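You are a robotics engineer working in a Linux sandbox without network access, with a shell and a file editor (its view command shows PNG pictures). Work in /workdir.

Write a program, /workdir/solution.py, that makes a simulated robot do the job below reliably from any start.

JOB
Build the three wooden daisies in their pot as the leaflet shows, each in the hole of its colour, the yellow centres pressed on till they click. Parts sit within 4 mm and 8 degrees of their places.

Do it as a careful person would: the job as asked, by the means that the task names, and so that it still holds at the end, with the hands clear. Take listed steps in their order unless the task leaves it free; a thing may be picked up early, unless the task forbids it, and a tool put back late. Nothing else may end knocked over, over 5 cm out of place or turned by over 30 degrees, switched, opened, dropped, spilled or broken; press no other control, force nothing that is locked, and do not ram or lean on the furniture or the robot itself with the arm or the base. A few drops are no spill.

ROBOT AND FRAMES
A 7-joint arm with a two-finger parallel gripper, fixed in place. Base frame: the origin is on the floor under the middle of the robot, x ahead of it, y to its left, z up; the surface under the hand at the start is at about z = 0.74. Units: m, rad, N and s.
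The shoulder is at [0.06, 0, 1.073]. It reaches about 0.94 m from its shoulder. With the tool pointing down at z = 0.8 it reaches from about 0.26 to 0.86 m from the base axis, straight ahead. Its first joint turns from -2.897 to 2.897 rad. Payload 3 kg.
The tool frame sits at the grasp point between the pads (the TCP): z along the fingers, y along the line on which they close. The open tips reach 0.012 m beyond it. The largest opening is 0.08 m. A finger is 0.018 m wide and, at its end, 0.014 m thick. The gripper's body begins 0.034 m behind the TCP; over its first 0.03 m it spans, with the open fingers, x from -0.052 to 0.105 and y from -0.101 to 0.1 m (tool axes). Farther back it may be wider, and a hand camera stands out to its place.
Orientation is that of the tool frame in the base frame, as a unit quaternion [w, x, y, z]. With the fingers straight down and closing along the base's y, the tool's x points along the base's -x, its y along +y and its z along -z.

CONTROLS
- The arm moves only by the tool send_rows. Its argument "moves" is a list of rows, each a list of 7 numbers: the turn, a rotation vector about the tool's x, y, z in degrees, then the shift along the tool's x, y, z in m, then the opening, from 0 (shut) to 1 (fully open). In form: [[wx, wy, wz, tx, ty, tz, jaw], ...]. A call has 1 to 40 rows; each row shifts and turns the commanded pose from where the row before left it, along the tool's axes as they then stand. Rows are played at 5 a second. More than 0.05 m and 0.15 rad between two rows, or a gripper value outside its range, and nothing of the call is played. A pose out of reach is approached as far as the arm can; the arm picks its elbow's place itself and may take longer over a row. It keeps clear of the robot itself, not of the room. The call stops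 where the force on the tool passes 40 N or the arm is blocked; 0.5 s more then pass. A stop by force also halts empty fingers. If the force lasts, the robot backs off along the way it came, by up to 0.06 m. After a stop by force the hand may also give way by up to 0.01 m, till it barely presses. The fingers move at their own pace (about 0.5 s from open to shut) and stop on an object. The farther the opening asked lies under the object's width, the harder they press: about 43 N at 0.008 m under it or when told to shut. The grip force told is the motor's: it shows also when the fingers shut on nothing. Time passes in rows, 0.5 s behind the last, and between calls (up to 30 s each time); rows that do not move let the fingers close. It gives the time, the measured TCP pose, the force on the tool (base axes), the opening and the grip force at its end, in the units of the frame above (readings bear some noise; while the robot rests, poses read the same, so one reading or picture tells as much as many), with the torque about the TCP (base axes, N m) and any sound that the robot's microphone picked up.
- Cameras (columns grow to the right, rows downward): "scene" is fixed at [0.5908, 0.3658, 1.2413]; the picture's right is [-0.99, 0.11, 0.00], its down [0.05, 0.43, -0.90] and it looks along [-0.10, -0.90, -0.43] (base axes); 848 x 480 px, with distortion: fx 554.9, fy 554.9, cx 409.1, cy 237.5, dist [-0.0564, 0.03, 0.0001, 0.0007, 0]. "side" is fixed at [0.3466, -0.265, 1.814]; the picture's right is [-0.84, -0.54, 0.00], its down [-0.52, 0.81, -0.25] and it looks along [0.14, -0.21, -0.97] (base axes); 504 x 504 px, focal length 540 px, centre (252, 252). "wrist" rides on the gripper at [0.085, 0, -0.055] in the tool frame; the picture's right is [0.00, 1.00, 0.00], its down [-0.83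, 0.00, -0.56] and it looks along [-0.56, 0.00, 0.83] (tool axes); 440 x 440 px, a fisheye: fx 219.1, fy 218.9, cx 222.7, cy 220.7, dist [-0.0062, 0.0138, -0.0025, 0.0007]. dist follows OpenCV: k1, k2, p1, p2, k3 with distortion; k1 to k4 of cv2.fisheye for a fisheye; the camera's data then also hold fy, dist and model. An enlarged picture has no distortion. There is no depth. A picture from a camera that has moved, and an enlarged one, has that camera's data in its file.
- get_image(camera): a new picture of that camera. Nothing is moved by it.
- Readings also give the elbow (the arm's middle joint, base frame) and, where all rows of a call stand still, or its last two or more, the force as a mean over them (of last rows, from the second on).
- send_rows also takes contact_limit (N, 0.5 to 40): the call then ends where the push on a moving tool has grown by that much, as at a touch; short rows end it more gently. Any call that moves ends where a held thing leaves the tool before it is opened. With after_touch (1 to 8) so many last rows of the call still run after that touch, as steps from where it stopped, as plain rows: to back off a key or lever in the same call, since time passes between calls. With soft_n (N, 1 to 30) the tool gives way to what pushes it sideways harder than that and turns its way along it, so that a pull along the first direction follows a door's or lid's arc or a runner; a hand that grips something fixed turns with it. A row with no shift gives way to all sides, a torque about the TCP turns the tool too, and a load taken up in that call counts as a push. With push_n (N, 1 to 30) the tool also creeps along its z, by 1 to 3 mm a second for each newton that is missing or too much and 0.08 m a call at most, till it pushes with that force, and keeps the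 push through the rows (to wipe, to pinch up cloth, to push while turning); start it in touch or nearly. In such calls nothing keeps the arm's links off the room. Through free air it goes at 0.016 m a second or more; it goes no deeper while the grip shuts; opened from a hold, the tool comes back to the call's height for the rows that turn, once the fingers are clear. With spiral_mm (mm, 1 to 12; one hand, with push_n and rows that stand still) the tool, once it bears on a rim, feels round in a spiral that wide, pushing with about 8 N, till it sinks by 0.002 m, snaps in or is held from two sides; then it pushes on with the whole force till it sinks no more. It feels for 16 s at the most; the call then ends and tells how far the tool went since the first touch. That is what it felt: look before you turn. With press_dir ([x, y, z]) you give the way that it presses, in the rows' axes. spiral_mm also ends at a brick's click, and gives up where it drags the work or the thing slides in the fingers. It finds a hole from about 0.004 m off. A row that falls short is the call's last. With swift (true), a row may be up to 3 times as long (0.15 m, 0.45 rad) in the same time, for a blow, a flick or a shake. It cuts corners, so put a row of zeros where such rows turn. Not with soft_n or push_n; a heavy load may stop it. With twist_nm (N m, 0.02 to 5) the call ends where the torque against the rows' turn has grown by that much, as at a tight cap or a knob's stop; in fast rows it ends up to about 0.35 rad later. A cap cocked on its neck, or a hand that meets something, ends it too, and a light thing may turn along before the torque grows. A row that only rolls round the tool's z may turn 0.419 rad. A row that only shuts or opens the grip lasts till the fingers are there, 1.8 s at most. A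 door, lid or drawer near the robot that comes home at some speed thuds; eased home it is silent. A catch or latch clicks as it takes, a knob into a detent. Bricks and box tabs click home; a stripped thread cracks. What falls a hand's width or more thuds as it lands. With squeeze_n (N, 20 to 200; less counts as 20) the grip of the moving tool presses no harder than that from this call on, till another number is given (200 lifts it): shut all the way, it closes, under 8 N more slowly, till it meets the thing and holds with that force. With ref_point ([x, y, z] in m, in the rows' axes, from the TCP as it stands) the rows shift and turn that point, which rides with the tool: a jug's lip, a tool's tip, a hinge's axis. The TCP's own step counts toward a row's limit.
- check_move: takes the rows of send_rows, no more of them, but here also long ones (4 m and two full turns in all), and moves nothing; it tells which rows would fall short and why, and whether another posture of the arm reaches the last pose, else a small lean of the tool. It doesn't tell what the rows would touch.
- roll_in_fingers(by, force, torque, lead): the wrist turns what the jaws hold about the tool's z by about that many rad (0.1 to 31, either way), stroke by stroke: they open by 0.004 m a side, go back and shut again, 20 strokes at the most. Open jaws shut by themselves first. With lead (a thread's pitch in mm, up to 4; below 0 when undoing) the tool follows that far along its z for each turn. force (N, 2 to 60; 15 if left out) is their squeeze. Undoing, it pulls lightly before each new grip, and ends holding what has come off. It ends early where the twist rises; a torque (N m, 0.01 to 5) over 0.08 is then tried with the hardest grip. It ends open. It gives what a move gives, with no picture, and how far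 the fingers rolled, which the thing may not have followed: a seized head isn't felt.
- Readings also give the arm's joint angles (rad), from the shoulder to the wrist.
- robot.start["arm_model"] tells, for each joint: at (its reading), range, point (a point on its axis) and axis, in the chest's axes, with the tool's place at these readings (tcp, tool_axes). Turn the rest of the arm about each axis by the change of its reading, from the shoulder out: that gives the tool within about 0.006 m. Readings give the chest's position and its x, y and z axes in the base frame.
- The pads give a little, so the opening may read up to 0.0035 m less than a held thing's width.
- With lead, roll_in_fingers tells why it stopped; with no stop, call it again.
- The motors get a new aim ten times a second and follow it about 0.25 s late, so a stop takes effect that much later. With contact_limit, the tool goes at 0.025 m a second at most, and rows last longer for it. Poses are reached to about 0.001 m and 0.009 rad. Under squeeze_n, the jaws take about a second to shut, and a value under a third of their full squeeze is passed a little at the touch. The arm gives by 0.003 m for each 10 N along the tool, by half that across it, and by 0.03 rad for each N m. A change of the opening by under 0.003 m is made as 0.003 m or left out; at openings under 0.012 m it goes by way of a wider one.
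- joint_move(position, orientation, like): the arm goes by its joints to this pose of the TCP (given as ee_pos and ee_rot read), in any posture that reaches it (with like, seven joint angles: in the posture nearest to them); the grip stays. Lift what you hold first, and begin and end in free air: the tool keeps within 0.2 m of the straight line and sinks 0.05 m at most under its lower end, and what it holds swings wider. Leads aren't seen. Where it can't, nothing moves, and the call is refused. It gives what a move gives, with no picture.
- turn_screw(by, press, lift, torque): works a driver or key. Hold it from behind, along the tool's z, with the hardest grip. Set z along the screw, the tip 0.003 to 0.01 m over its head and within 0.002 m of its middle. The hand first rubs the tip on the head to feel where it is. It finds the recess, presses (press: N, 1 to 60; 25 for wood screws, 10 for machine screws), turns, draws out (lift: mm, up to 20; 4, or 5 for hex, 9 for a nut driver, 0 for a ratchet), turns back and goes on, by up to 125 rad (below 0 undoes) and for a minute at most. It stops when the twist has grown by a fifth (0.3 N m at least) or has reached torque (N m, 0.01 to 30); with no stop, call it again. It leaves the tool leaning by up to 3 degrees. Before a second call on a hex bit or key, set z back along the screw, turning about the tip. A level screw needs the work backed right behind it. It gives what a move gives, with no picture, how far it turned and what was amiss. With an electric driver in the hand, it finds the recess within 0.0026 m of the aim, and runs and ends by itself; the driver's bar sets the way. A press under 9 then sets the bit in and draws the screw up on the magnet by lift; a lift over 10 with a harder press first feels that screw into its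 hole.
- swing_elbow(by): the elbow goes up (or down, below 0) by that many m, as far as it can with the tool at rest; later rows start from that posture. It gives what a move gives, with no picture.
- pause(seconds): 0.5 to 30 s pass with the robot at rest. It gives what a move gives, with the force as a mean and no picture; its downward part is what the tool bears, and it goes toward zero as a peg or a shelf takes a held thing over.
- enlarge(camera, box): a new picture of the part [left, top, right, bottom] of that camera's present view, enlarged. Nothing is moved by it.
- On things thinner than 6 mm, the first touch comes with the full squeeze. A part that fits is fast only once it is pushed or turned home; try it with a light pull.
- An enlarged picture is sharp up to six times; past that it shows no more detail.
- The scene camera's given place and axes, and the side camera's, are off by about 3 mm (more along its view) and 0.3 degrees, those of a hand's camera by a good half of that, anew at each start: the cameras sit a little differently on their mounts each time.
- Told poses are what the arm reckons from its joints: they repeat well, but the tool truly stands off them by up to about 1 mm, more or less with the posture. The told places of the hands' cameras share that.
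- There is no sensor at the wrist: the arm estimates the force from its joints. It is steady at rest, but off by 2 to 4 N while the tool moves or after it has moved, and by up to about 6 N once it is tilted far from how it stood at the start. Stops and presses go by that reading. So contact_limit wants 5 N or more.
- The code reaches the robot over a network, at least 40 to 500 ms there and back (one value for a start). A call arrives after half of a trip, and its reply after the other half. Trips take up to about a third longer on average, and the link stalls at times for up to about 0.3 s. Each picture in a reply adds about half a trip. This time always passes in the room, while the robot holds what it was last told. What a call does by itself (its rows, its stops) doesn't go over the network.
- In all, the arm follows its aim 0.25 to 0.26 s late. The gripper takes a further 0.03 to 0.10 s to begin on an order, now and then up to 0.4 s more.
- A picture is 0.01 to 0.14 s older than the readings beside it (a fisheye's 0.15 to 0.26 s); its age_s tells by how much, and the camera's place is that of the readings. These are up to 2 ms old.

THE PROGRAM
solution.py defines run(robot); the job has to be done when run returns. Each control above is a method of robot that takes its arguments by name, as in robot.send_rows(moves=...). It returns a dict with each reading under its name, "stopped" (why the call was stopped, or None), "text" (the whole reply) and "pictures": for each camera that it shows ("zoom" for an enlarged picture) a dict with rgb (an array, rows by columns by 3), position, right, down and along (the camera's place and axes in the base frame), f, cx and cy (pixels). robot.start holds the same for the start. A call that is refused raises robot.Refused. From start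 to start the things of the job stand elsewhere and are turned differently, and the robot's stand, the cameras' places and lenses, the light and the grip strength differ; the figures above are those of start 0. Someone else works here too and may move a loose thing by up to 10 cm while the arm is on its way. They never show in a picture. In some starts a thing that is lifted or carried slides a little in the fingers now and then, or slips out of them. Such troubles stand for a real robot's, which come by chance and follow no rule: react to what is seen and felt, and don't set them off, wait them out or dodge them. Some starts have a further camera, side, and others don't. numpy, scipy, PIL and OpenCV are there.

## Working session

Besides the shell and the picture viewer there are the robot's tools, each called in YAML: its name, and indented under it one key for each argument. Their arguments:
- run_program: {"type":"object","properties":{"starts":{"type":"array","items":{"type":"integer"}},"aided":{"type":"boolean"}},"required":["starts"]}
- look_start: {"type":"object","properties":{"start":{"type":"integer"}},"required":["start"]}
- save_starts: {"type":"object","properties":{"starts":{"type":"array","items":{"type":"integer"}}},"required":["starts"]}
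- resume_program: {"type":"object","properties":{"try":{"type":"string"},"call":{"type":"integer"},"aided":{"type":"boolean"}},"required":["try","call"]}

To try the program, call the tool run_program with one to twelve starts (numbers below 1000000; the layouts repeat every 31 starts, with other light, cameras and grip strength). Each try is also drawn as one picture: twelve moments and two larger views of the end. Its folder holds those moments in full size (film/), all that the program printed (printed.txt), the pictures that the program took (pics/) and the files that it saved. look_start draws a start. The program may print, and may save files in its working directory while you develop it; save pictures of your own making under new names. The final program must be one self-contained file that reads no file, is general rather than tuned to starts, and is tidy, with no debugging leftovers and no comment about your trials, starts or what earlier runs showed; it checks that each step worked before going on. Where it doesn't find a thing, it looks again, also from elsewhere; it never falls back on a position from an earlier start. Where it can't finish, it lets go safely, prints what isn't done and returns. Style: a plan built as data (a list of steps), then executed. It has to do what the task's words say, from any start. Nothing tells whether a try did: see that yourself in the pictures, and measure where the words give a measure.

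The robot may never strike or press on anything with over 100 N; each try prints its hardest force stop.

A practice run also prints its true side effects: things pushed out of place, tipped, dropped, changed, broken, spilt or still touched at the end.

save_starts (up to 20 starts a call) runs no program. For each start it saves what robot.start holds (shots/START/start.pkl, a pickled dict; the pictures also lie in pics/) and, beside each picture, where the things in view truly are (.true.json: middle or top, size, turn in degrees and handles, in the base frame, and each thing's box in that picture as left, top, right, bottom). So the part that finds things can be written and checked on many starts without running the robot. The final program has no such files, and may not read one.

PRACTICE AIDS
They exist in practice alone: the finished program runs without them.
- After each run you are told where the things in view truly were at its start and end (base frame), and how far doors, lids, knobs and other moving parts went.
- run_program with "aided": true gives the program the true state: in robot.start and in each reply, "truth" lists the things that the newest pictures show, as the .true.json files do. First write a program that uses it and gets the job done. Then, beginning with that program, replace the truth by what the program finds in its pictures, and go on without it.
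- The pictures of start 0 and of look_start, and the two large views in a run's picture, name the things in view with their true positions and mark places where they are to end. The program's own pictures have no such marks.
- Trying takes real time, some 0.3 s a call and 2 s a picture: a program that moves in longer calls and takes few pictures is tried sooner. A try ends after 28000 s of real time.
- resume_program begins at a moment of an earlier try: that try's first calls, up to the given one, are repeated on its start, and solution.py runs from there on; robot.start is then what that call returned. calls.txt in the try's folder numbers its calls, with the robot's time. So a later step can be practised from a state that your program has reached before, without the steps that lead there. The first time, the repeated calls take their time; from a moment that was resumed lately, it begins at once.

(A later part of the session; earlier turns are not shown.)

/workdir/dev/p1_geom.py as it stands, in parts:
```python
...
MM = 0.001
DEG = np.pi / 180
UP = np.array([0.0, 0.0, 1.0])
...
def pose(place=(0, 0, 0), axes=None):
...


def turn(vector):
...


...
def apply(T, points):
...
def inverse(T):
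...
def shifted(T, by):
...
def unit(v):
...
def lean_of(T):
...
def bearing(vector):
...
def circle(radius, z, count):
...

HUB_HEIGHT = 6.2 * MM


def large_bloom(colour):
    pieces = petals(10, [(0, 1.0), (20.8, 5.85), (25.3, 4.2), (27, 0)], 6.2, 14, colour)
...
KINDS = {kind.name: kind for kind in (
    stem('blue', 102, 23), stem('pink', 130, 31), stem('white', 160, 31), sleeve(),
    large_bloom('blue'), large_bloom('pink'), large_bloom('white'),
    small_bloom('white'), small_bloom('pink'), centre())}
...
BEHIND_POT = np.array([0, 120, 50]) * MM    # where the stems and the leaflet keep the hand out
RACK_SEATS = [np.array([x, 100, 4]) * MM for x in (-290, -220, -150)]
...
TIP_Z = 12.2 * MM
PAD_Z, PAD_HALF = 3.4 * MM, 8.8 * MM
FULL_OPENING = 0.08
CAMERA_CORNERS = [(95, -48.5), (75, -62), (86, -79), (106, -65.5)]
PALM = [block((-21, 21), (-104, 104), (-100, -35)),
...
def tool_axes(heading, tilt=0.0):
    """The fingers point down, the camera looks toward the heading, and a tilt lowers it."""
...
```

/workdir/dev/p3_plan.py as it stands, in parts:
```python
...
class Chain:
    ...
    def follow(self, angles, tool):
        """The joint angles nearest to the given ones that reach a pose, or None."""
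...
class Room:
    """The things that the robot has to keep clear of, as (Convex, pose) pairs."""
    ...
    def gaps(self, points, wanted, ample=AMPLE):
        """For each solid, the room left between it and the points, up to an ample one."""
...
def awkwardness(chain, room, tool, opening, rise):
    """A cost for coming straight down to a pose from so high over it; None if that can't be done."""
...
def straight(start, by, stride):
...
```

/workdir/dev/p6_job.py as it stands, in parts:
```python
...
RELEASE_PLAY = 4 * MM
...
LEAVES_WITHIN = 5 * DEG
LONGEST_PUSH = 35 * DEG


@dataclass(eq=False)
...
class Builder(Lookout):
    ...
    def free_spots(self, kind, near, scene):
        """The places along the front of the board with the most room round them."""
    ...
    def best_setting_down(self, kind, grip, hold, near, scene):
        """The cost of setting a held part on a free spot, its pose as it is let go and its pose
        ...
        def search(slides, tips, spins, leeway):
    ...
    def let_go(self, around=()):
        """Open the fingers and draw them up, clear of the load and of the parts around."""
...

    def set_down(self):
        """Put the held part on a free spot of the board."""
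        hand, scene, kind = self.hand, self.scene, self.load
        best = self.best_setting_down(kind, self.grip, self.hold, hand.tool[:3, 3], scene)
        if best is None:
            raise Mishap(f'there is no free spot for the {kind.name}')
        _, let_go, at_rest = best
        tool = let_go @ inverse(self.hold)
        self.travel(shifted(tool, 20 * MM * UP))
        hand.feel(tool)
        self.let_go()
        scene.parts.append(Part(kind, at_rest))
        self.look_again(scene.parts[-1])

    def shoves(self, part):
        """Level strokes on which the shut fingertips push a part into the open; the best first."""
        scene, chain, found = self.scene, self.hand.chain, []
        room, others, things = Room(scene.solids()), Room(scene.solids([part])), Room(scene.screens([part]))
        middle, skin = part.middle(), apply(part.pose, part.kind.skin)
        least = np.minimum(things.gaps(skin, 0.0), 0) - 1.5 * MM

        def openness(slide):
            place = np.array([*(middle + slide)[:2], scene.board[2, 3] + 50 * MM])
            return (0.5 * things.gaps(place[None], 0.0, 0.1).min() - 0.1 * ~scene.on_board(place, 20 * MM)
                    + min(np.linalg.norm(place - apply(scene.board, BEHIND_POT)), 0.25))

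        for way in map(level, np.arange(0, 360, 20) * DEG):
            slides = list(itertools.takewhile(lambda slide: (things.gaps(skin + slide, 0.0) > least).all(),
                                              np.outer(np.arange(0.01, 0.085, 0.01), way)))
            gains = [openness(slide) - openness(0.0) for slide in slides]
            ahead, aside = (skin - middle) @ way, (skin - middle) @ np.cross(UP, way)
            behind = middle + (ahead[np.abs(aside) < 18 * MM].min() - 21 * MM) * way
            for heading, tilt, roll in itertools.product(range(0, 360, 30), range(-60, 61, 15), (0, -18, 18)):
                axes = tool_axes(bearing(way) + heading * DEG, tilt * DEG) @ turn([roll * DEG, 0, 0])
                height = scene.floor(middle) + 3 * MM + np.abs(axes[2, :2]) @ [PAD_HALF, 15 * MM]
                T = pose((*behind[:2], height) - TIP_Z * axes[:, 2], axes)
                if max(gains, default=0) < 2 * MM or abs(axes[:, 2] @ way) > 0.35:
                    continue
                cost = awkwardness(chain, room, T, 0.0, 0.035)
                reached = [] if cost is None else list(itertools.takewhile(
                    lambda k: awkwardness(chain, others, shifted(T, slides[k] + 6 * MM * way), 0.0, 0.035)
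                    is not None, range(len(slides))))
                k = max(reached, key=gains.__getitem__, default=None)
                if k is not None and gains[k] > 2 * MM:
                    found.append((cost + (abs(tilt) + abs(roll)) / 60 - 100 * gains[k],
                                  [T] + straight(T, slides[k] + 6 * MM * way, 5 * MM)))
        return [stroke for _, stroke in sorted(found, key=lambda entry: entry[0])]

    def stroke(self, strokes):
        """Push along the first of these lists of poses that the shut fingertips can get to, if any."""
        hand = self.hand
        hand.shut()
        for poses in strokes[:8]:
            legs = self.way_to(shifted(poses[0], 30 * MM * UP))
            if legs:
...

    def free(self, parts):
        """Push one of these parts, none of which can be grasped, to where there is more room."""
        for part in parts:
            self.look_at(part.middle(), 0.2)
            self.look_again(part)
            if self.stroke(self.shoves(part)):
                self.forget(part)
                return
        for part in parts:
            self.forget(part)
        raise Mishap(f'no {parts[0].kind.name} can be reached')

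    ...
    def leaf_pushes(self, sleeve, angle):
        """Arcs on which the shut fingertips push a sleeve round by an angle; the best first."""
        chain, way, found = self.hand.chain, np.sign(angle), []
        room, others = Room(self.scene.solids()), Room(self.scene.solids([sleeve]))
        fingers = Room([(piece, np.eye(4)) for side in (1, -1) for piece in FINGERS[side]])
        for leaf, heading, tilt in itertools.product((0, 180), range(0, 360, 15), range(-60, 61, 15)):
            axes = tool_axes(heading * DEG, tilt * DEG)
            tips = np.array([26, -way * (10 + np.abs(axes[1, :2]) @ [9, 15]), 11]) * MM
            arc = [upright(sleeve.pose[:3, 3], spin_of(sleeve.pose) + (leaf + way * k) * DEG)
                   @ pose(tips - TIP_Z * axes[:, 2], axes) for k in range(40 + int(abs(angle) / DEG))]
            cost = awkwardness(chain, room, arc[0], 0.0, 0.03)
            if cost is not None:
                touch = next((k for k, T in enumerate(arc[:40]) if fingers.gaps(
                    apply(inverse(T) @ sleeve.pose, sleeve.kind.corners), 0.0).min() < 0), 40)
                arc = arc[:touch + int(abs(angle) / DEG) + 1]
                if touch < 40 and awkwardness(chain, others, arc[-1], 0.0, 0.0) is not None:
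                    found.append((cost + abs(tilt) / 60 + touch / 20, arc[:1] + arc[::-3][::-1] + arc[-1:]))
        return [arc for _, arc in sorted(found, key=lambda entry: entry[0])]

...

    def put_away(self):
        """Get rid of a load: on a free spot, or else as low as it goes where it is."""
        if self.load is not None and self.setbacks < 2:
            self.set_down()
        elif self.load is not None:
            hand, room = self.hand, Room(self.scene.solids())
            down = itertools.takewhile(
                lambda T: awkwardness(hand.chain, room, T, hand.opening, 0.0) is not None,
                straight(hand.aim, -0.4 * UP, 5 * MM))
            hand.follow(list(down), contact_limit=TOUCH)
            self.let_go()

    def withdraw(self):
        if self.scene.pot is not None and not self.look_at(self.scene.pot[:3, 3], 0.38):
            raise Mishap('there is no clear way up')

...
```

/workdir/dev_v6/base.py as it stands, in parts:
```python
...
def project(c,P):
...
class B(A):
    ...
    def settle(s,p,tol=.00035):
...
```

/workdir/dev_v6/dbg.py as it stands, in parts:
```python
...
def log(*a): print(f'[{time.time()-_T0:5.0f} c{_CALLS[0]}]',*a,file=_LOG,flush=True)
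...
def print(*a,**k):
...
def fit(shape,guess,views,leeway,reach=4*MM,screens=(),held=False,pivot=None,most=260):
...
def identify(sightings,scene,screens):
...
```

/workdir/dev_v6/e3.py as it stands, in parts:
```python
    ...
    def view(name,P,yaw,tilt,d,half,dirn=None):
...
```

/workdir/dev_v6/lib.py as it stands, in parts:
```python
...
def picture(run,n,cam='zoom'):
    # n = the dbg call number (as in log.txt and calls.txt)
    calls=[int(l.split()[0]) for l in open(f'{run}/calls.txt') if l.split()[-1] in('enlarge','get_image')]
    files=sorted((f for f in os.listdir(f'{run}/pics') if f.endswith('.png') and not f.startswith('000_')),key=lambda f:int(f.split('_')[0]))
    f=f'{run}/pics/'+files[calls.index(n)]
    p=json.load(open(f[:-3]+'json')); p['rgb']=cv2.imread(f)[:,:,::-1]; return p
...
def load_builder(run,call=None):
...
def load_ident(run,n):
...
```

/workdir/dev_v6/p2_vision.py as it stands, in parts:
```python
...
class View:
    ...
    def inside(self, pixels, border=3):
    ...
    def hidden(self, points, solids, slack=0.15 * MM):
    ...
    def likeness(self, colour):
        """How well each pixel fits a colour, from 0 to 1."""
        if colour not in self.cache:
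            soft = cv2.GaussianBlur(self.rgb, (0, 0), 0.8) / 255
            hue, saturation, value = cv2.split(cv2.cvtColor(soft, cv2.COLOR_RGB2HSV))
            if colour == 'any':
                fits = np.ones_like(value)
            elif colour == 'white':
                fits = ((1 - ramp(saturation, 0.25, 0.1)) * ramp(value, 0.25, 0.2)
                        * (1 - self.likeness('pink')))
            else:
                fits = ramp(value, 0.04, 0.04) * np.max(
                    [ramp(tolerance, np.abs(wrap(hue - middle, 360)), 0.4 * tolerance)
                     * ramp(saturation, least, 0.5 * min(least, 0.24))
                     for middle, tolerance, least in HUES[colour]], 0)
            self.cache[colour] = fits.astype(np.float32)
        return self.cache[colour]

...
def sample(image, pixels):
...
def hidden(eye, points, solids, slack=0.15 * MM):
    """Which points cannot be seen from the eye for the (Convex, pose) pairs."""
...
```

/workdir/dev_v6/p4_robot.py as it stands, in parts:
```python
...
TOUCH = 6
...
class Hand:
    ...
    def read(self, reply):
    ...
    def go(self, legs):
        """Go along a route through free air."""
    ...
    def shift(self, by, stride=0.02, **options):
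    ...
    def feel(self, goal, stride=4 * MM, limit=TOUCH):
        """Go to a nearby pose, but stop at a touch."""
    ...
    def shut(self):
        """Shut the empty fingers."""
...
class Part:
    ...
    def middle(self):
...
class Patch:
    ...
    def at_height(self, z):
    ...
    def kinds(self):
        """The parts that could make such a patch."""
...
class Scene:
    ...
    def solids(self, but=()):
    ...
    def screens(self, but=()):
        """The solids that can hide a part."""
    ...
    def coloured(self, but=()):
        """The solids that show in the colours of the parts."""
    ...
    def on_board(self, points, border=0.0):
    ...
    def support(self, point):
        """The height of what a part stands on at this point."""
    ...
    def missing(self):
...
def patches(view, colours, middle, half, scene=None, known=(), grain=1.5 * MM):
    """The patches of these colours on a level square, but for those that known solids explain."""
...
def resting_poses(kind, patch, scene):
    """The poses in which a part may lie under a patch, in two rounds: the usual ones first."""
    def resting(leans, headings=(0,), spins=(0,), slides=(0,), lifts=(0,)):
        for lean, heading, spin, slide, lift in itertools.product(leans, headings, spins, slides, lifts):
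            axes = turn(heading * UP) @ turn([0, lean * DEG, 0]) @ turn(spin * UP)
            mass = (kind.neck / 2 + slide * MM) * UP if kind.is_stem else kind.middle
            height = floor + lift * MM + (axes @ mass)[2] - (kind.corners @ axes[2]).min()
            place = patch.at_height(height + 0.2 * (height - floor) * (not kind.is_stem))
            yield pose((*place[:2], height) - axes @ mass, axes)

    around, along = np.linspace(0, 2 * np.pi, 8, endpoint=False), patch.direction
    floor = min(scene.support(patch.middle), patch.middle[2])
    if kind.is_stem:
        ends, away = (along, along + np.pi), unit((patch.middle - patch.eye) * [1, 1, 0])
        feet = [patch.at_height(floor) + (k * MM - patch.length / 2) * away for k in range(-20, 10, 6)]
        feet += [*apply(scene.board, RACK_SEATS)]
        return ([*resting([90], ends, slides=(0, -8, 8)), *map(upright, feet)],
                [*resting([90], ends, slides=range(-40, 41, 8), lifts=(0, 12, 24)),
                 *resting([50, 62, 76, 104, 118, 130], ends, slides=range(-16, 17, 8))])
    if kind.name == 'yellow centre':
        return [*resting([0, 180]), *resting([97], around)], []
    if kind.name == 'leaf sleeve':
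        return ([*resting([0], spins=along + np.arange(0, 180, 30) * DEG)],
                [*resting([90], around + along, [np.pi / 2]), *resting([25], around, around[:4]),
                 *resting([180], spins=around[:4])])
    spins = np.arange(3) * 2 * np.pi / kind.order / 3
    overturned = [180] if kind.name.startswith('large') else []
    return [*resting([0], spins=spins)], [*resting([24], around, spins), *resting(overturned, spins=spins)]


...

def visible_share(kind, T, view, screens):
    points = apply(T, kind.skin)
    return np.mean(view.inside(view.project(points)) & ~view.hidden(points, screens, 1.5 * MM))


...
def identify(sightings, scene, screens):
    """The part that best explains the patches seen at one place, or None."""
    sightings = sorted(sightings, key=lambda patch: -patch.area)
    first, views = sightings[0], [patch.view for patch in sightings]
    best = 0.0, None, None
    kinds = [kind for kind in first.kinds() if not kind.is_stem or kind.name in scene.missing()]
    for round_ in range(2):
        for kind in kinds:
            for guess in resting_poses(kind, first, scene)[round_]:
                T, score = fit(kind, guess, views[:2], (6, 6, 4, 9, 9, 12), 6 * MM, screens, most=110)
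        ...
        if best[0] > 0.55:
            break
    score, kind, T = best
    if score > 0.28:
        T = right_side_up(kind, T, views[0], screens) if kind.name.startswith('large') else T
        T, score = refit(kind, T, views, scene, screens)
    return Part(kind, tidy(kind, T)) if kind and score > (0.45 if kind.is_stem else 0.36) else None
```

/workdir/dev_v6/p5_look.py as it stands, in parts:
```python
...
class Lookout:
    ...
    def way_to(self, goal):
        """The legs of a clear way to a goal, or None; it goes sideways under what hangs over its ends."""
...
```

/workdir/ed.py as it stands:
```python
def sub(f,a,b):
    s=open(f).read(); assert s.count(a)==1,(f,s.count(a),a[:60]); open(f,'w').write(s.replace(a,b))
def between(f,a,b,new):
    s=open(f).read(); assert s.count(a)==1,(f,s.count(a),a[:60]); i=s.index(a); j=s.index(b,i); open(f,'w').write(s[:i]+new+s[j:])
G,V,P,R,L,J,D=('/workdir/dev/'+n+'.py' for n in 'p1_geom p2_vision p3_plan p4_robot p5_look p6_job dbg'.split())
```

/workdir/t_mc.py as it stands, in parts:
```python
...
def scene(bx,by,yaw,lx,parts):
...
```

View /tmp/m.png

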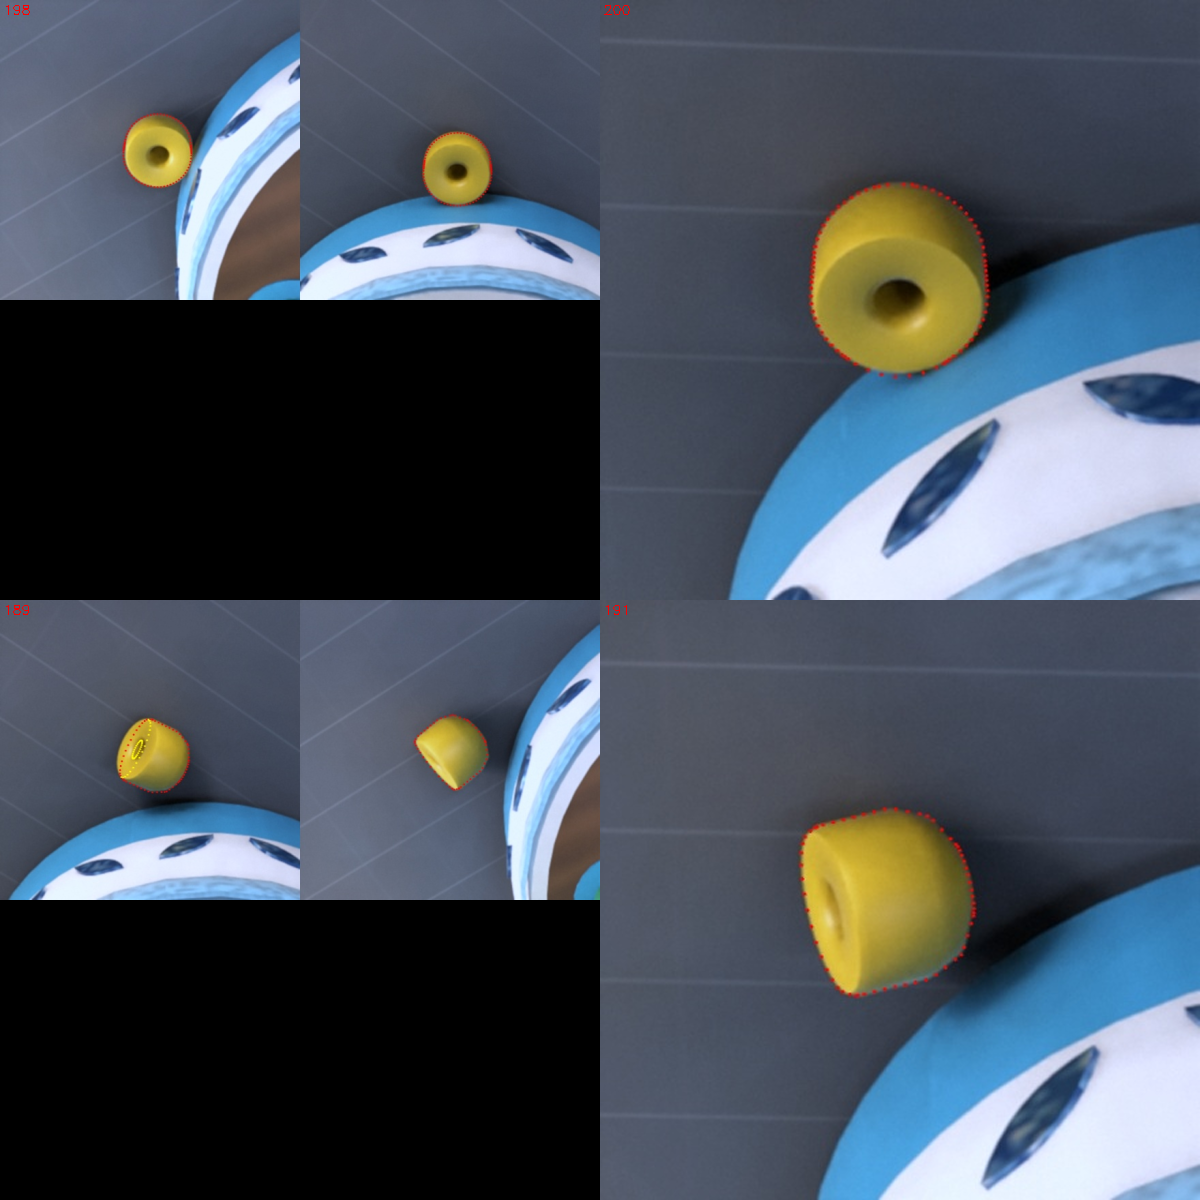

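```bash
cd /workdir && cat > t_rest.py <<'EOF'
exec(open('dev/lib.py').read())
# stable resting poses from the convex hull
for n in ('leaf sleeve','large blue bloom','small pink bloom','yellow centre'):
    k=KINDS[n]; vol=np.array([p.hull.volume for p in k.pieces]); 
    if n=='leaf sleeve': vol[0]*=0.68
    com=sum(v*p.corners.mean(0) for v,p in zip(vol,k.pieces))/vol.sum()
    H=ConvexHull(k.corners); out=set()
    for eq in H.equations:
        nrm=eq[:3]; foot=com-(com@nrm+eq[3])*nrm
        if (H.equations[:,:3]@foot+H.equations[:,3]).max()<1e-6:
            up=-nrm; out.add((round(np.degrees(np.arccos(up[2]))), round(np.degrees(np.arctan2(abs(up[1]),abs(up[0])))/5)*5 if k.order==2 else 0))
    print(n,com.round(4),sorted(out))
s,sc,tr=load_ident('runs/028_start76',190); k=KINDS['yellow centre']; views=[p.view for p in s]
res=[]
for lean in (90,112,135):
  for h in range(0,360,45):
    A=turn(h*DEG*UP)@turn([0,lean*DEG,0]); g=pose(np.array([.573,.007,.749+.009])-A@k.middle,A)
    T,score=fit(k,g,views,(6,6,4,9,9,12),6*MM,sc.screens(),most=110); res.append((round(score,2),lean,round(lean_of(T)/DEG),round(bearing(T[:3,2])/DEG),round((apply(T,k.corners)[:,2].min()-.749)*1000,1)))
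print(sorted(res)[::-1][:8])
EOF
python3 t_rest.py; grep -n "ident#" runs/028_start78/log.txt | sed -n '12,16p;$p' | tr '\n' ' '; grep -n "ident#" runs/028_start81/log.txt | tail -4 | tr '\n' ' '
```

```text
leaf sleeve [ 0.    -0.     0.013] [(0, 0), (45, 5), (46, 15), (46, 20), (90, 85), (180, 0)]
large blue bloom [-0.      0.      0.0096] [(0, 0), (90, 0), (180, 0)]
small pink bloom [-0.     0.     0.004] [(0, 0), (90, 0), (180, 0)]
yellow centre [-0.      0.      0.0086] [(0, 0), (90, 0), (114, 0), (171, 0), (180, 0)]
[(0.58, 135, 113, 93, np.float64(-0.8)), (0.58, 135, 113, 93, np.float64(-0.9)), (0.58, 135, 113, 92, np.float64(-0.9)), (0.58, 112, 113, 93, np.float64(-0.8)), (0.58, 112, 113, 92, np.float64(-0.8)), (0.5, 90, 56, 111, np.float64(0.1)), (0.46, 90, 96, 97, np.float64(-0.2)), (0.45, 112, 96, 97, np.float64(0.0))]
68:[   63 c58]   ident#40 70:[   68 c58]   ident#41 73:[   71 c58]   ident#43 102:[  124 c78]   ident#49 221:[  314 c207]   ident#73 1021:[ 1411 c964]   ident#206 713:[  879 c584]   ident#142 729:[  895 c597]   ident#144 741:[  909 c607]   ident#146 760:[  928 c619]   ident#148 
```

```bash
cd /workdir && python3 - <<'EOF'
from ed import *
sub(R,'''    """The poses in which a part may lie under a patch, in two rounds: the usual ones first."""''',
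'''    """The poses in which a part may lie under a patch, in rounds: the usual ones first, and last
    those in which it rests on other things."""''')
between(R,"    around, along = np.linspace(0, 2 * np.pi, 8","def visible_share",'''    along, raised = patch.direction, (7, 14, 21)
    around, halfway = along + np.arange(0, 360, 30) * DEG, along + np.arange(0, 180, 30) * DEG
    floor = min(scene.support(patch.middle), patch.middle[2])
    if kind.is_stem:
        ends, away = (along, along + np.pi), unit((patch.middle - patch.eye) * [1, 1, 0])
        feet = [patch.at_height(floor) + (k * MM - patch.length / 2) * away for k in range(-20, 10, 6)]
        feet += [*apply(scene.board, RACK_SEATS)]
        return ([*resting([90], ends, slides=(0, -8, 8)), *map(upright, feet)],
                [*resting([90], ends, slides=range(-40, 41, 8), lifts=(0, 12, 24)),
                 *resting([50, 62, 76, 104, 118, 130], ends, slides=range(-16, 17, 8))], [])
    if kind.name == 'yellow centre':
        return ([*resting([0, 180]), *resting([90, 114], around)], [],
                [*resting([0], lifts=raised), *resting([40, 100], around, lifts=(0, 10))])
    if kind.name == 'leaf sleeve':
        return ([*resting([0], spins=halfway)],
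                [*resting([90], around, [np.pi / 2]), *resting([45], around), *resting([180], spins=halfway)],
                [*resting([0], spins=halfway, lifts=raised),
                 *resting([22, 65, 105, 140], around, np.arange(0, 180, 45) * DEG, lifts=(2,))])
    spins = np.arange(3) * 2 * np.pi / kind.order / 3
    flat = [0, 180] if kind.name.startswith('large') else [0]
    return ([*resting([0], spins=spins)],
            [*resting([24], around, spins), *resting(flat[1:], spins=spins)],
            [*resting(flat, spins=spins, lifts=raised), *resting([48, 70, 90], around, spins)])


def right_side_up(kind, T, view, screens):
    """A pose, turned over if need be: from above, a part has the same outline either way up,
    but a large bloom's green hub or a centre's dark hole shows only if it lies on top."""
    over = T @ pose(2 * kind.grips[0].middle, turn([np.pi, 0, 0]))
    foot_up, foot_down = sorted((T, over), key=lambda side: side[2, 2])
    ring, hole = (apply(foot_up, circle(radius * MM, z * MM, 16)) for radius, z in ((5.5, 0), (1.2, 1)))
    ring = ring[~view.hidden(ring, screens)]
    if abs(T[2, 2]) < 0.7 or not len(ring):
        return T
    if kind.name == 'yellow centre':
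        light = [sample(view.rgb.max(2), view.project(points)[None]) for points in (ring, hole)]
        return foot_up if light[1].min() < 0.5 * np.median(light[0]) else foot_down
    green = sample(view.likeness('green'), view.project(ring)[None])
    return foot_up if green.mean() > 0.6 else foot_down


''')
sub(R,'''    for round_ in range(2):
        for kind in kinds:
            for guess in''','''    for round_ in range(3):
        for kind in (kind for kind in kinds if round_ < 2 or kind.name in scene.missing()):
            for guess in''')
sub(R,"""        T = right_side_up(kind, T, views[0], screens) if kind.name.startswith('large') else T
""","""        if kind.name.startswith(('large', 'yellow')):
            T = right_side_up(kind, T, views[0], screens)
""")
sub(G,"HUB_HEIGHT = 6.2 * MM\n\n\n","")
EOF
grep -n HUB_HEIGHT dev/*.py
cat > t_idall.py <<'EOF'
# replay the saved sightings of some runs, and compare with the truth of that moment
exec(open('dev/lib.py').read())
import re
np.set_printoptions(precision=1,suppress=True,linewidth=180)
def near(name,p,tr):
    n={'yellow centre':'daisy centre','blue stem':'short stem','pink stem':'medium stem','white stem':'long stem'}.get(name,name)
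    c=[t for t in tr if n in (None,t['name'])]; 
    return min(c,key=lambda t:np.linalg.norm(t['centre']-p)) if c else None
tot=0
for run in sys.argv[1:]:
    L=open(run+'/log.txt').read().split('\n'); seen={}
    for a,l in zip(L,L[1:]):
        m=re.search(r'ident#(\d+)',l)
        if not m: continue
        old=re.search(r'-> (.*) [\d.]+s',a).group(1); xy=tuple(np.round(np.array(re.search(r'at \[(.*?)\]',a).group(1).split(),float)[:2]/25)); key=(old,xy)
        seen[key]=seen.get(key,0)+1
        if seen[key]>3: continue
        s,sc,tr=load_ident(run,int(m.group(1))); t=time.time(); p=identify(s,sc,sc.screens()); t=time.time()-t; tot+=1
        if p is None:
            u=near(None,s[0].middle,tr); d=np.linalg.norm((u['centre']-s[0].middle)[:2])
            if old!='None' or d<.025: print(run[5:],m.group(1),'old',old,'-> None; near',u['name'],u['tilt'],f'{d*1000:.0f}mm n={len(s)} {t:.1f}s',flush=True)
        else:
            u=near(p.kind.name,p.middle(),tr); err=(p.middle()-u['centre'])*1000 if u else np.ones(3)*999; lean=lean_of(p.pose)/DEG
            dl=abs(lean-u['tilt']) if u else 0
            if p.kind.name.startswith('small'): dl=min(dl,abs(180-lean-u['tilt']))
            if old!=p.kind.name or np.abs(err).max()>4 or dl>12: print(run[5:],m.group(1),'old',old,'->',p.kind.name,'err',err,f'lean {lean:.0f} true',u and u['tilt'],f'n={len(s)} {t:.1f}s',flush=True)
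print(tot,'sightings')
EOF
export OMP_NUM_THREADS=1 OPENBLAS_NUM_THREADS=1; (python3 t_idall.py runs/028_start7[678] > /tmp/a.txt 2>&1 &  python3 t_idall.py runs/028_start79 runs/028_start8[01] > /tmp/b.txt 2>&1; wait); cat /tmp/a.txt /tmp/b.txt
```

```text
028_start76 95 old None -> None; near large blue bloom 0 8mm n=1 7.2s
028_start78 82 old None -> leaf sleeve err [0.3 0.5 0.1] lean 44 true 45 n=2 2.7s
028_start78 84 old None -> leaf sleeve err [ 0.4  0.6 -0. ] lean 44 true 45 n=2 2.9s
028_start78 86 old None -> leaf sleeve err [ 0.3  0.5 -0.1] lean 44 true 45 n=3 2.6s
028_start78 88 old None -> leaf sleeve err [ 0.2  0.5 -0.4] lean 44 true 45 n=2 2.5s
028_start78 104 old None -> leaf sleeve err [ 0.3  0.6 -0.3] lean 45 true 45 n=2 2.5s
028_start78 112 old None -> leaf sleeve err [ 0.4  0.5 -0.5] lean 45 true 45 n=2 2.6s
028_start78 184 old None -> leaf sleeve err [-0.1  0.2 -0.2] lean 44 true 45 n=1 8.7s
028_start78 186 old None -> leaf sleeve err [-0.2  0.4  0.2] lean 44 true 45 n=2 15.6s
028_start78 188 old None -> leaf sleeve err [-0.4  0.6 -0.1] lean 44 true 45 n=3 16.0s
028_start78 190 old None -> leaf sleeve err [-0.6  0.4  0.1] lean 44 true 45 n=2 17.2s
028_start78 192 old None -> leaf sleeve err [-0.2  0.4  0.1] lean 44 true 45 n=1 10.0s
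028_start78 200 old None -> leaf sleeve err [ 0.   0.2 -0.3] lean 44 true 45 n=1 8.8s
64 sightings
028_start79 69 old None -> None; near short stem 90 16mm n=1 1.3s
028_start80 47 old None -> None; near medium stem 90 12mm n=1 1.7s
028_start80 60 old None -> None; near long stem 90 13mm n=1 1.9s
028_start81 94 old None -> None; near large blue bloom 0 19mm n=1 7.5s
028_start81 96 old None -> large blue bloom err [ 2.6  4.9 -4.5] lean 38 true 0 n=1 7.3s
028_start81 98 old None -> large blue bloom err [-0.2 -0.4 -0.2] lean 0 true 0 n=2 13.6s
028_start81 102 old None -> None; near large blue bloom 0 19mm n=1 7.6s
028_start81 106 old None -> large blue bloom err [-0.1 -0.5 -0.2] lean 0 true 0 n=2 13.7s
66 sightings
```

```bash
cd /workdir && cat > t_79.py <<'EOF'
exec(open('dev/lib.py').read())
run='runs/028_start79'; calls=[int(l.split()[0]) for l in open(f'{run}/calls.txt') if l.split()[-1]=='get_image']
P=np.array([.264,.09,.757]); out=[]; b=load_builder(run)
for n in calls[-17:]:
    p=picture(run,n,'wrist'); v=b.hand.view(p); px=v.project(P)
    if v.inside(px) and unit(P-v.eye)[2]<-.5:
        x,y=px.astype(int); im=cv2.copyMakeBorder(np.ascontiguousarray(p['rgb'][:,:,::-1]),60,60,60,60,cv2.BORDER_CONSTANT)[y:y+120,x:x+120]; out.append(cv2.resize(im,(300,300)))
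        print(n,px.round(),unit(P-v.eye).round(2),v.hidden(P[None],[]),[(q.middle.round(3),round(q.area*1e6),round(q.length*1e3)) for q in patches(v,['white'],P,.05,b.scene,[])])
cv2.imwrite('/tmp/m.png',np.hstack(out[:5]))
EOF
python3 t_79.py
```

```text
1130 [411. 118.] [-0.71  0.21 -0.67] [False] [(array([0.27 , 0.095, 0.757]), 1512, 78)]
1156 [137. 139.] [-0.14 -0.35 -0.93] [False] [(array([0.266, 0.085, 0.757]), 7585, 140)]
```

View /tmp/m.png

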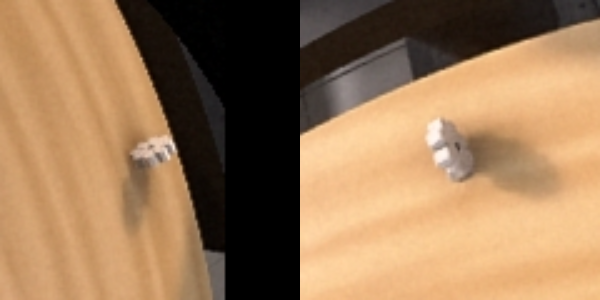

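```bash
cd /workdir && cat > t_wh.py <<'EOF'
exec(open('dev/lib.py').read())
for run in sorted(glob.glob('runs/02[458]_start*')):
    sts=sorted(int(f[:-4]) for f in os.listdir(run+'/states')); b=load_builder(run,sts[1]); sc=b.scene
    calls=[int(l.split()[0]) for l in open(f'{run}/calls.txt') if l.split()[-1]=='get_image']
    W=[];T=[]
    for n in [c for c in calls if c<sts[1]][1:]:
        v=b.hand.view(picture(run,n,'wrist')); hsv=cv2.cvtColor(cv2.GaussianBlur(v.rgb,(0,0),.8)/255,cv2.COLOR_RGB2HSV)
        for p in sc.parts:
            if p.kind.colour=='white':
                pts=apply(p.pose,circle(.55*p.kind.radius,p.kind.height,12)); px=v.project(pts); ok=v.inside(px)&~v.hidden(pts,sc.screens([p]))&(unit(pts-v.eye)[:,2]<-.6)
                if ok.sum()>8: W.append(np.median(sample(hsv,px[ok][None])[0],0))
        pts=apply(sc.board,[(x,y,-.009) for x in np.arange(-.45,.46,.03) for y in (-.2,-.24,-.28,-.32)]); px=v.project(pts); ok=v.inside(px)&~v.hidden(pts,sc.screens(),-.005)&(unit(pts-v.eye)[:,2]<-.6)
        if ok.sum()>8: T.append(sample(hsv,px[ok][None])[0])
    W=np.array(W); T=np.vstack(T)
    print(run[5:],'bal',b.hand.balance.round(2),'white h',np.median(W[:,0]).round(),'s',W[:,1].min().round(2),W[:,1].max().round(2),'v',np.median(W[:,2]).round(2),'| table h',np.percentile(T[:,0],[5,95]).round(),'s',np.percentile(T[:,1],[2,10,50]).round(2),'v',np.median(T[:,2]).round(2))
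EOF
python3 t_wh.py
```

```text
024_start62 bal [0.98 0.98 1.04] white h 241.0 s 0.08 0.08 v 0.8 | table h [24. 32.] s [0.17 0.22 0.28] v 0.78
024_start63 bal [0.99 0.99 1.02] white h 235.0 s 0.08 0.09 v 0.72 | table h [26. 32.] s [0.19 0.22 0.27] v 0.8
024_start64 bal [0.94 1.   1.06] white h 215.0 s 0.08 0.11 v 1.0 | table h [29. 64.] s [0.04 0.13 0.24] v 0.87
024_start65 bal [0.91 0.98 1.12] white h 230.0 s 0.08 0.15 v 0.94 | table h [26. 37.] s [0.11 0.16 0.23] v 0.73
024_start66 bal [0.91 0.98 1.11] white h 226.0 s 0.05 0.19 v 0.84 | table h [27. 41.] s [0.06 0.12 0.2 ] v 0.78
024_start67 bal [0.98 0.99 1.03] white h 238.0 s 0.07 0.09 v 0.7 | table h [27. 32.] s [0.21 0.24 0.29] v 0.7
024_start68 bal [1.05 1.   0.94] white h 252.0 s 0.03 0.09 v 0.85 | table h [23. 33.] s [0.11 0.18 0.3 ] v 0.95
024_start69 bal [0.88 0.98 1.13] white h 235.0 s 0.05 0.1 v 0.77 | table h [28. 34.] s [0.18 0.21 0.28] v 0.7
025_start70 bal [0.94 0.97 1.1 ] white h 236.0 s 0.05 0.1 v 0.7 | table h [26. 36.] s [0.17 0.26 0.34] v 0.88
025_start71 bal [1.   0.97 1.03] white h 244.0 s 0.1 0.11 v 0.67 | table h [19. 29.] s [0.19 0.27 0.37] v 0.8
025_start72 bal [0.93 0.98 1.09] white h 267.0 s 0.04 0.1 v 0.84 | table h [26. 34.] s [0.14 0.18 0.26] v 0.67
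025_start73 bal [0.92 0.97 1.11] white h 223.0 s 0.09 0.25 v 0.92 | table h [26. 52.] s [0.1  0.14 0.24] v 0.84
025_start74 bal [0.98 0.97 1.05] white h 262.0 s 0.08 0.1 v 0.69 | table h [20. 28.] s [0.21 0.24 0.3 ] v 0.75
025_start75 bal [0.96 0.98 1.06] white h 243.0 s 0.07 0.09 v 0.72 | table h [19. 30.] s [0.1  0.21 0.28] v 0.83
028_start76 bal [0.91 0.97 1.12] white h 234.0 s 0.08 0.12 v 0.89 | table h [26. 33.] s [0.12 0.2  0.26] v 0.63
028_start77 bal [0.95 0.99 1.06] white h 243.0 s 0.05 0.09 v 0.57 | table h [28. 37.] s [0.23 0.26 0.34] v 0.88
028_start78 bal [0.97 0.96 1.07] white h 243.0 s 0.09 0.1 v 0.54 | table h [24. 31.] s [0.18 0.24 0.3 ] v 0.57
028_start79 bal [0.85 0.98 1.17] white h 222.0 s 0.1 0.19 v 0.94 | table h [26. 38.] s [0.05 0.11 0.19] v 0.73
028_start80 bal [0.99 0.96 1.06] white h 249.0 s 0.06 0.11 v 0.87 | table h [ 23. 220.] s [0.02 0.1  0.26] v 0.89
028_start81 bal [0.91 0.97 1.12] white h 230.0 s 0.06 0.18 v 0.71 | table h [28. 37.] s [0.09 0.17 0.23] v 0.65
```

```bash
cd /workdir && python3 - <<'EOF'
from ed import *
sub(R,'''        if colour == 'white':
            brightness, board = sample(view.rgb.max(2), pixels), seen & scene.on_board(points)
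            mask &= brightness > 1.4 * (np.percentile(brightness[board], 40) if board.any() else 0)
''','''        if colour == 'white':   # brighter than the board, and bluer than the table's wood
            rgb, board = sample(view.rgb, pixels), seen & scene.on_board(points)
            mask &= rgb.max(2) > 1.4 * (np.percentile(rgb.max(2)[board], 40) if board.any() else 0)
            mask &= board | (rgb[..., 2] > 0.97 * rgb[..., 0])
''')
EOF
python3 t_79.py; cat > t_wp.py <<'EOF'
exec(open('dev/lib.py').read())
for run in sorted(glob.glob('runs/02[48]_start*')):
    sts=sorted(int(f[:-4]) for f in os.listdir(run+'/states')); b=load_builder(run,sts[1]); sc=b.scene
    calls=[int(l.split()[0]) for l in open(f'{run}/calls.txt') if l.split()[-1]=='get_image']
    whites=[p for p in sc.parts if p.kind.colour=='white']; sc.parts=[p for p in sc.parts if p.kind.is_stem]; hit=[0]*len(whites); false=0
    for n in [c for c in calls if c<sts[1]][4:7]:
        v=b.hand.view(picture(run,n,'wrist')); mid=apply(sc.board,(0,-.05,.008))
        for q in patches(v,['white'],mid,.62,sc,sc.coloured()):
            x,y,_=apply(inverse(sc.board),q.middle)
            if q.kinds() and abs(x)<.58 and -.45<y<.33 and unit(q.middle-v.eye)[2]<-.55:
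                d=[np.linalg.norm((p.middle()-q.middle)[:2]) for p in whites]
                if min(d)<.02: hit[int(np.argmin(d))]+=1
                else: false+=1
    print(run[5:],hit,false,end='; ')
EOF
python3 t_wp.py
```

```text
1130 [411. 118.] [-0.71  0.21 -0.67] [False] [(array([0.259, 0.089, 0.757]), 637, 50)]
1156 [137. 139.] [-0.14 -0.35 -0.93] [False] [(array([0.216, 0.058, 0.757]), 187, 39), (array([0.261, 0.088, 0.757]), 511, 35)]
024_start62 [1, 3] 0; 024_start63 [1, 3] 0; 024_start64 [0, 3] 0; 024_start65 [3, 0] 0; 024_start66 [1, 3] 1; 024_start67 [0, 3] 0; 024_start68 [3, 0] 0; 024_start69 [0, 3] 0; 028_start76 [0, 3] 0; 028_start77 [1, 3] 0; 028_start78 [0, 3] 0; 028_start79 [1, 3] 0; 028_start80 [3, 0] 0; 028_start81 [0, 3] 0; 
```

```bash
cd /workdir && grep -h "identify white" runs/024_start64/log.txt runs/028_start76/log.txt | head -6 | cut -c1-150; cat > t_wp2.py <<'EOF'
exec(open('dev/lib.py').read())
run='runs/024_start64'
sts=sorted(int(f[:-4]) for f in os.listdir(run+'/states')); b=load_builder(run,sts[1]); sc=b.scene
calls=[int(l.split()[0]) for l in open(f'{run}/calls.txt') if l.split()[-1]=='get_image']
print([(p.kind.name,apply(inverse(sc.board),p.middle()).round(3)) for p in sc.parts if p.kind.colour=='white'], [c for c in calls if c<sts[1]])
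sc.parts=[p for p in sc.parts if p.kind.is_stem]
for n in [c for c in calls if c<sts[1]][4:7]:
    v=b.hand.view(picture(run,n,'wrist')); mid=apply(sc.board,(0,-.05,.008))
    print(n,[(apply(inverse(sc.board),q.middle)[:2].round(3),round(q.area*1e6),round(q.length*1e3),len(q.kinds())) for q in patches(v,['white'],mid,.62,sc,sc.coloured()) if sc.on_board(q.middle)])
EOF
python3 t_wp2.py
```

```text
[   67 c52] identify white 2 at [328.84  50.89   8.  ] area 2264 len 57 -> large white bloom 2.7s
[   76 c52] identify white 2 at [162.69 -14.33   8.  ] area 1004 len 36 -> small white bloom 2.5s
[   47 c51] identify white 1 at [374.57 -27.06   8.  ] area 2200 len 55 -> large white bloom 1.1s
[   56 c51] identify white 2 at [163.88 -14.97   8.  ] area 1040 len 37 -> small white bloom 1.3s
[  740 c482] identify white 2 at [292.06 -32.3    8.  ] area 1058 len 45 -> large white bloom 1.4s
[  829 c542] identify white 2 at [165.46 -13.45   8.  ] area 981 len 36 -> small white bloom 0.7s
[('large white bloom', array([0.32 , 0.049, 0.007])), ('small white bloom', array([ 0.158, -0.015,  0.01 ]))] [2, 7, 10, 16, 22, 23, 27, 28, 32, 42, 43, 45]
22 [(array([0.187, 0.164]), 117, 38, 0), (array([ 0.169, -0.011]), 1244, 42, 2), (array([-0.163, -0.166]), 1622, 548, 0)]
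23 [(array([0.184, 0.164]), 122, 45, 0), (array([ 0.169, -0.011]), 1258, 42, 2), (array([-0.169, -0.164]), 1665, 550, 0)]
27 [(array([0.186, 0.164]), 115, 42, 0), (array([ 0.169, -0.011]), 1242, 42, 2), (array([-0.163, -0.166]), 1629, 548, 0)]
```

```bash
cd /workdir && python3 - <<'EOF'
from ed import *
between(J,"    def shoves(self, part):","    def free(self, parts):",'''    def shoves(self, part):
        """Level strokes on which the shut fingertips push a part into the open; the best first."""
        scene, chain, found = self.scene, self.hand.chain, []
        room, others = Room(scene.solids()), Room(scene.solids([part]))
        things, middle = Room(scene.screens([part])), part.middle()
        skin = apply(part.pose, part.kind.skin)
        least = np.minimum(things.gaps(skin, 0.0), 0) - 1.5 * MM

        def openness(slide):
            place = np.array([*(middle + slide)[:2], scene.board[2, 3] + 50 * MM])
            return (0.5 * things.gaps(place[None], 0.0, 0.1).min() - 0.1 * ~scene.on_board(place, 20 * MM)
                    + min(np.linalg.norm(place - apply(scene.board, BEHIND_POT)), 0.18))

        for way in map(level, np.arange(0, 360, 20) * DEG):
            slides = list(itertools.takewhile(lambda slide: (things.gaps(skin + slide, 0.0) > least).all(),
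                                              np.outer(np.arange(0.01, 0.085, 0.01), way)))
            gains = [openness(slide) - openness(0.0) for slide in slides]
            ahead, aside = (skin - middle) @ way, (skin - middle) @ np.cross(UP, way)
            back = middle + (ahead[np.abs(aside) < 18 * MM].min() - RUN_UP) * way
            for heading, tilt, roll in itertools.product(range(0, 360, 30), range(-60, 61, 15), (0, -18, 18)):
                axes = tool_axes(bearing(way) + heading * DEG, tilt * DEG) @ turn([roll * DEG, 0, 0])
                if max(gains, default=0) < 2 * MM or abs(axes[:, 2] @ way) > 0.35:
                    continue
                tips = back - (np.abs(way @ axes[:, :2]) @ SHUT_TIPS) * way
                tips[2] = scene.floor(middle) + 3 * MM + np.abs(axes[2, :2]) @ SHUT_TIPS
                T = pose(tips - TIP_Z * axes[:, 2], axes)
                cost = awkwardness(chain, room, T, 0.0, 0.035)
                reached = [] if cost is None else list(itertools.takewhile(
                    lambda k: awkwardness(chain, others, shifted(T, slides[k] + RUN_UP * way), 0.0, 0.0)
                    is not None, range(len(slides))))
                k = max(reached, key=gains.__getitem__, default=None)
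                if k is not None and gains[k] > 2 * MM:
                    found.append((cost + (abs(tilt) + abs(roll)) / 60 - 300 * gains[k],
                                  [T] + straight(T, slides[k] + RUN_UP * way, 5 * MM)))
        return [stroke for _, stroke in sorted(found, key=lambda entry: entry[0])]

    def stroke(self, strokes):
        """Push along the first of these lists of poses that the shut fingertips can get to, if any."""
        hand = self.hand
        hand.shut()
        for poses in strokes[:8]:
            legs = self.way_to(shifted(poses[0], 30 * MM * UP))
            if legs:
                hand.go(legs)
                if not hand.feel(poses[0]):
                    hand.settle(poses[0], TIP_Z * UP, 0.5 * MM)
                    hand.follow(poses[1:], contact_limit=TOUCH)
                    last = np.argmin([np.linalg.norm((T - hand.tool)[:3, 3]) for T in poses])
                    hand.follow(poses[last::-1])
                hand.shift(30 * MM * UP, stride=6 * MM)
                return True
        return False

''')
sub(J,"LONGEST_PUSH = 35 * DEG\n","LONGEST_PUSH = 35 * DEG\nRUN_UP = 6 * MM\n")
sub(G,"FULL_OPENING = 0.08\n","SHUT_TIPS = np.array([9, 15]) * MM     # half their size along the tool's x and y\nFULL_OPENING = 0.08\n")
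sub(J,"tips = np.array([26, -way * (10 + np.abs(axes[1, :2]) @ [9, 15]), 11]) * MM","tips = np.array([26 * MM, -way * (10 * MM + np.abs(axes[1, :2]) @ SHUT_TIPS), 11 * MM])")
between(J,"    def set_down(self):","        _, let_go, at_rest = best",'''    def unload(self):
        """Let go of a load as it hangs, as low as it goes, and over a free spot if there is a way."""
        hand, room = self.hand, Room(self.scene.solids())
        for spot in self.free_spots(self.load, hand.tool[:3, 3], self.scene):
            legs = self.way_to(pose(spot + 0.2 * UP, tool_axes(bearing(spot - hand.chain.shoulder))))
            if legs:
                hand.go(legs)
                break
        down = itertools.takewhile(
            lambda T: awkwardness(hand.chain, room, T, hand.opening + 2 * RELEASE_PLAY, 0.0) is not None,
            straight(hand.aim, -0.4 * UP, 5 * MM))
        hand.follow(list(down), contact_limit=TOUCH)
        self.let_go()

    def set_down(self):
        """Put the held part on a free spot of the board."""
        hand, scene, kind = self.hand, self.scene, self.load
        best = self.best_setting_down(kind, self.grip, self.hold, hand.tool[:3, 3], scene)
        if best is None or self.unseen:
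            self.unload()
            return
''')
between(J,"    def put_away(self):","    def withdraw(self):",'''    def put_away(self):
        if self.load is not None:
            self.unload() if self.setbacks else self.set_down()

''')
EOF
grep -n "setbacks\|score < 0.22" -A0 dev/p6_job.py
```

```text
51:    setbacks = 0    # mishaps since the load was picked up
--
199:        self.load, self.grip, self.setbacks = kind, grasp.grip, 0
--
239:        if score < 0.22:
--
443:        for spin in np.roll(spins, -self.setbacks) if self.setbacks < 3 + 2 * kind.is_stem else ():
--
681:            self.unload() if self.setbacks else self.set_down()
--
690:        self.setbacks += 1
--
746:            builder.setbacks = 0
```

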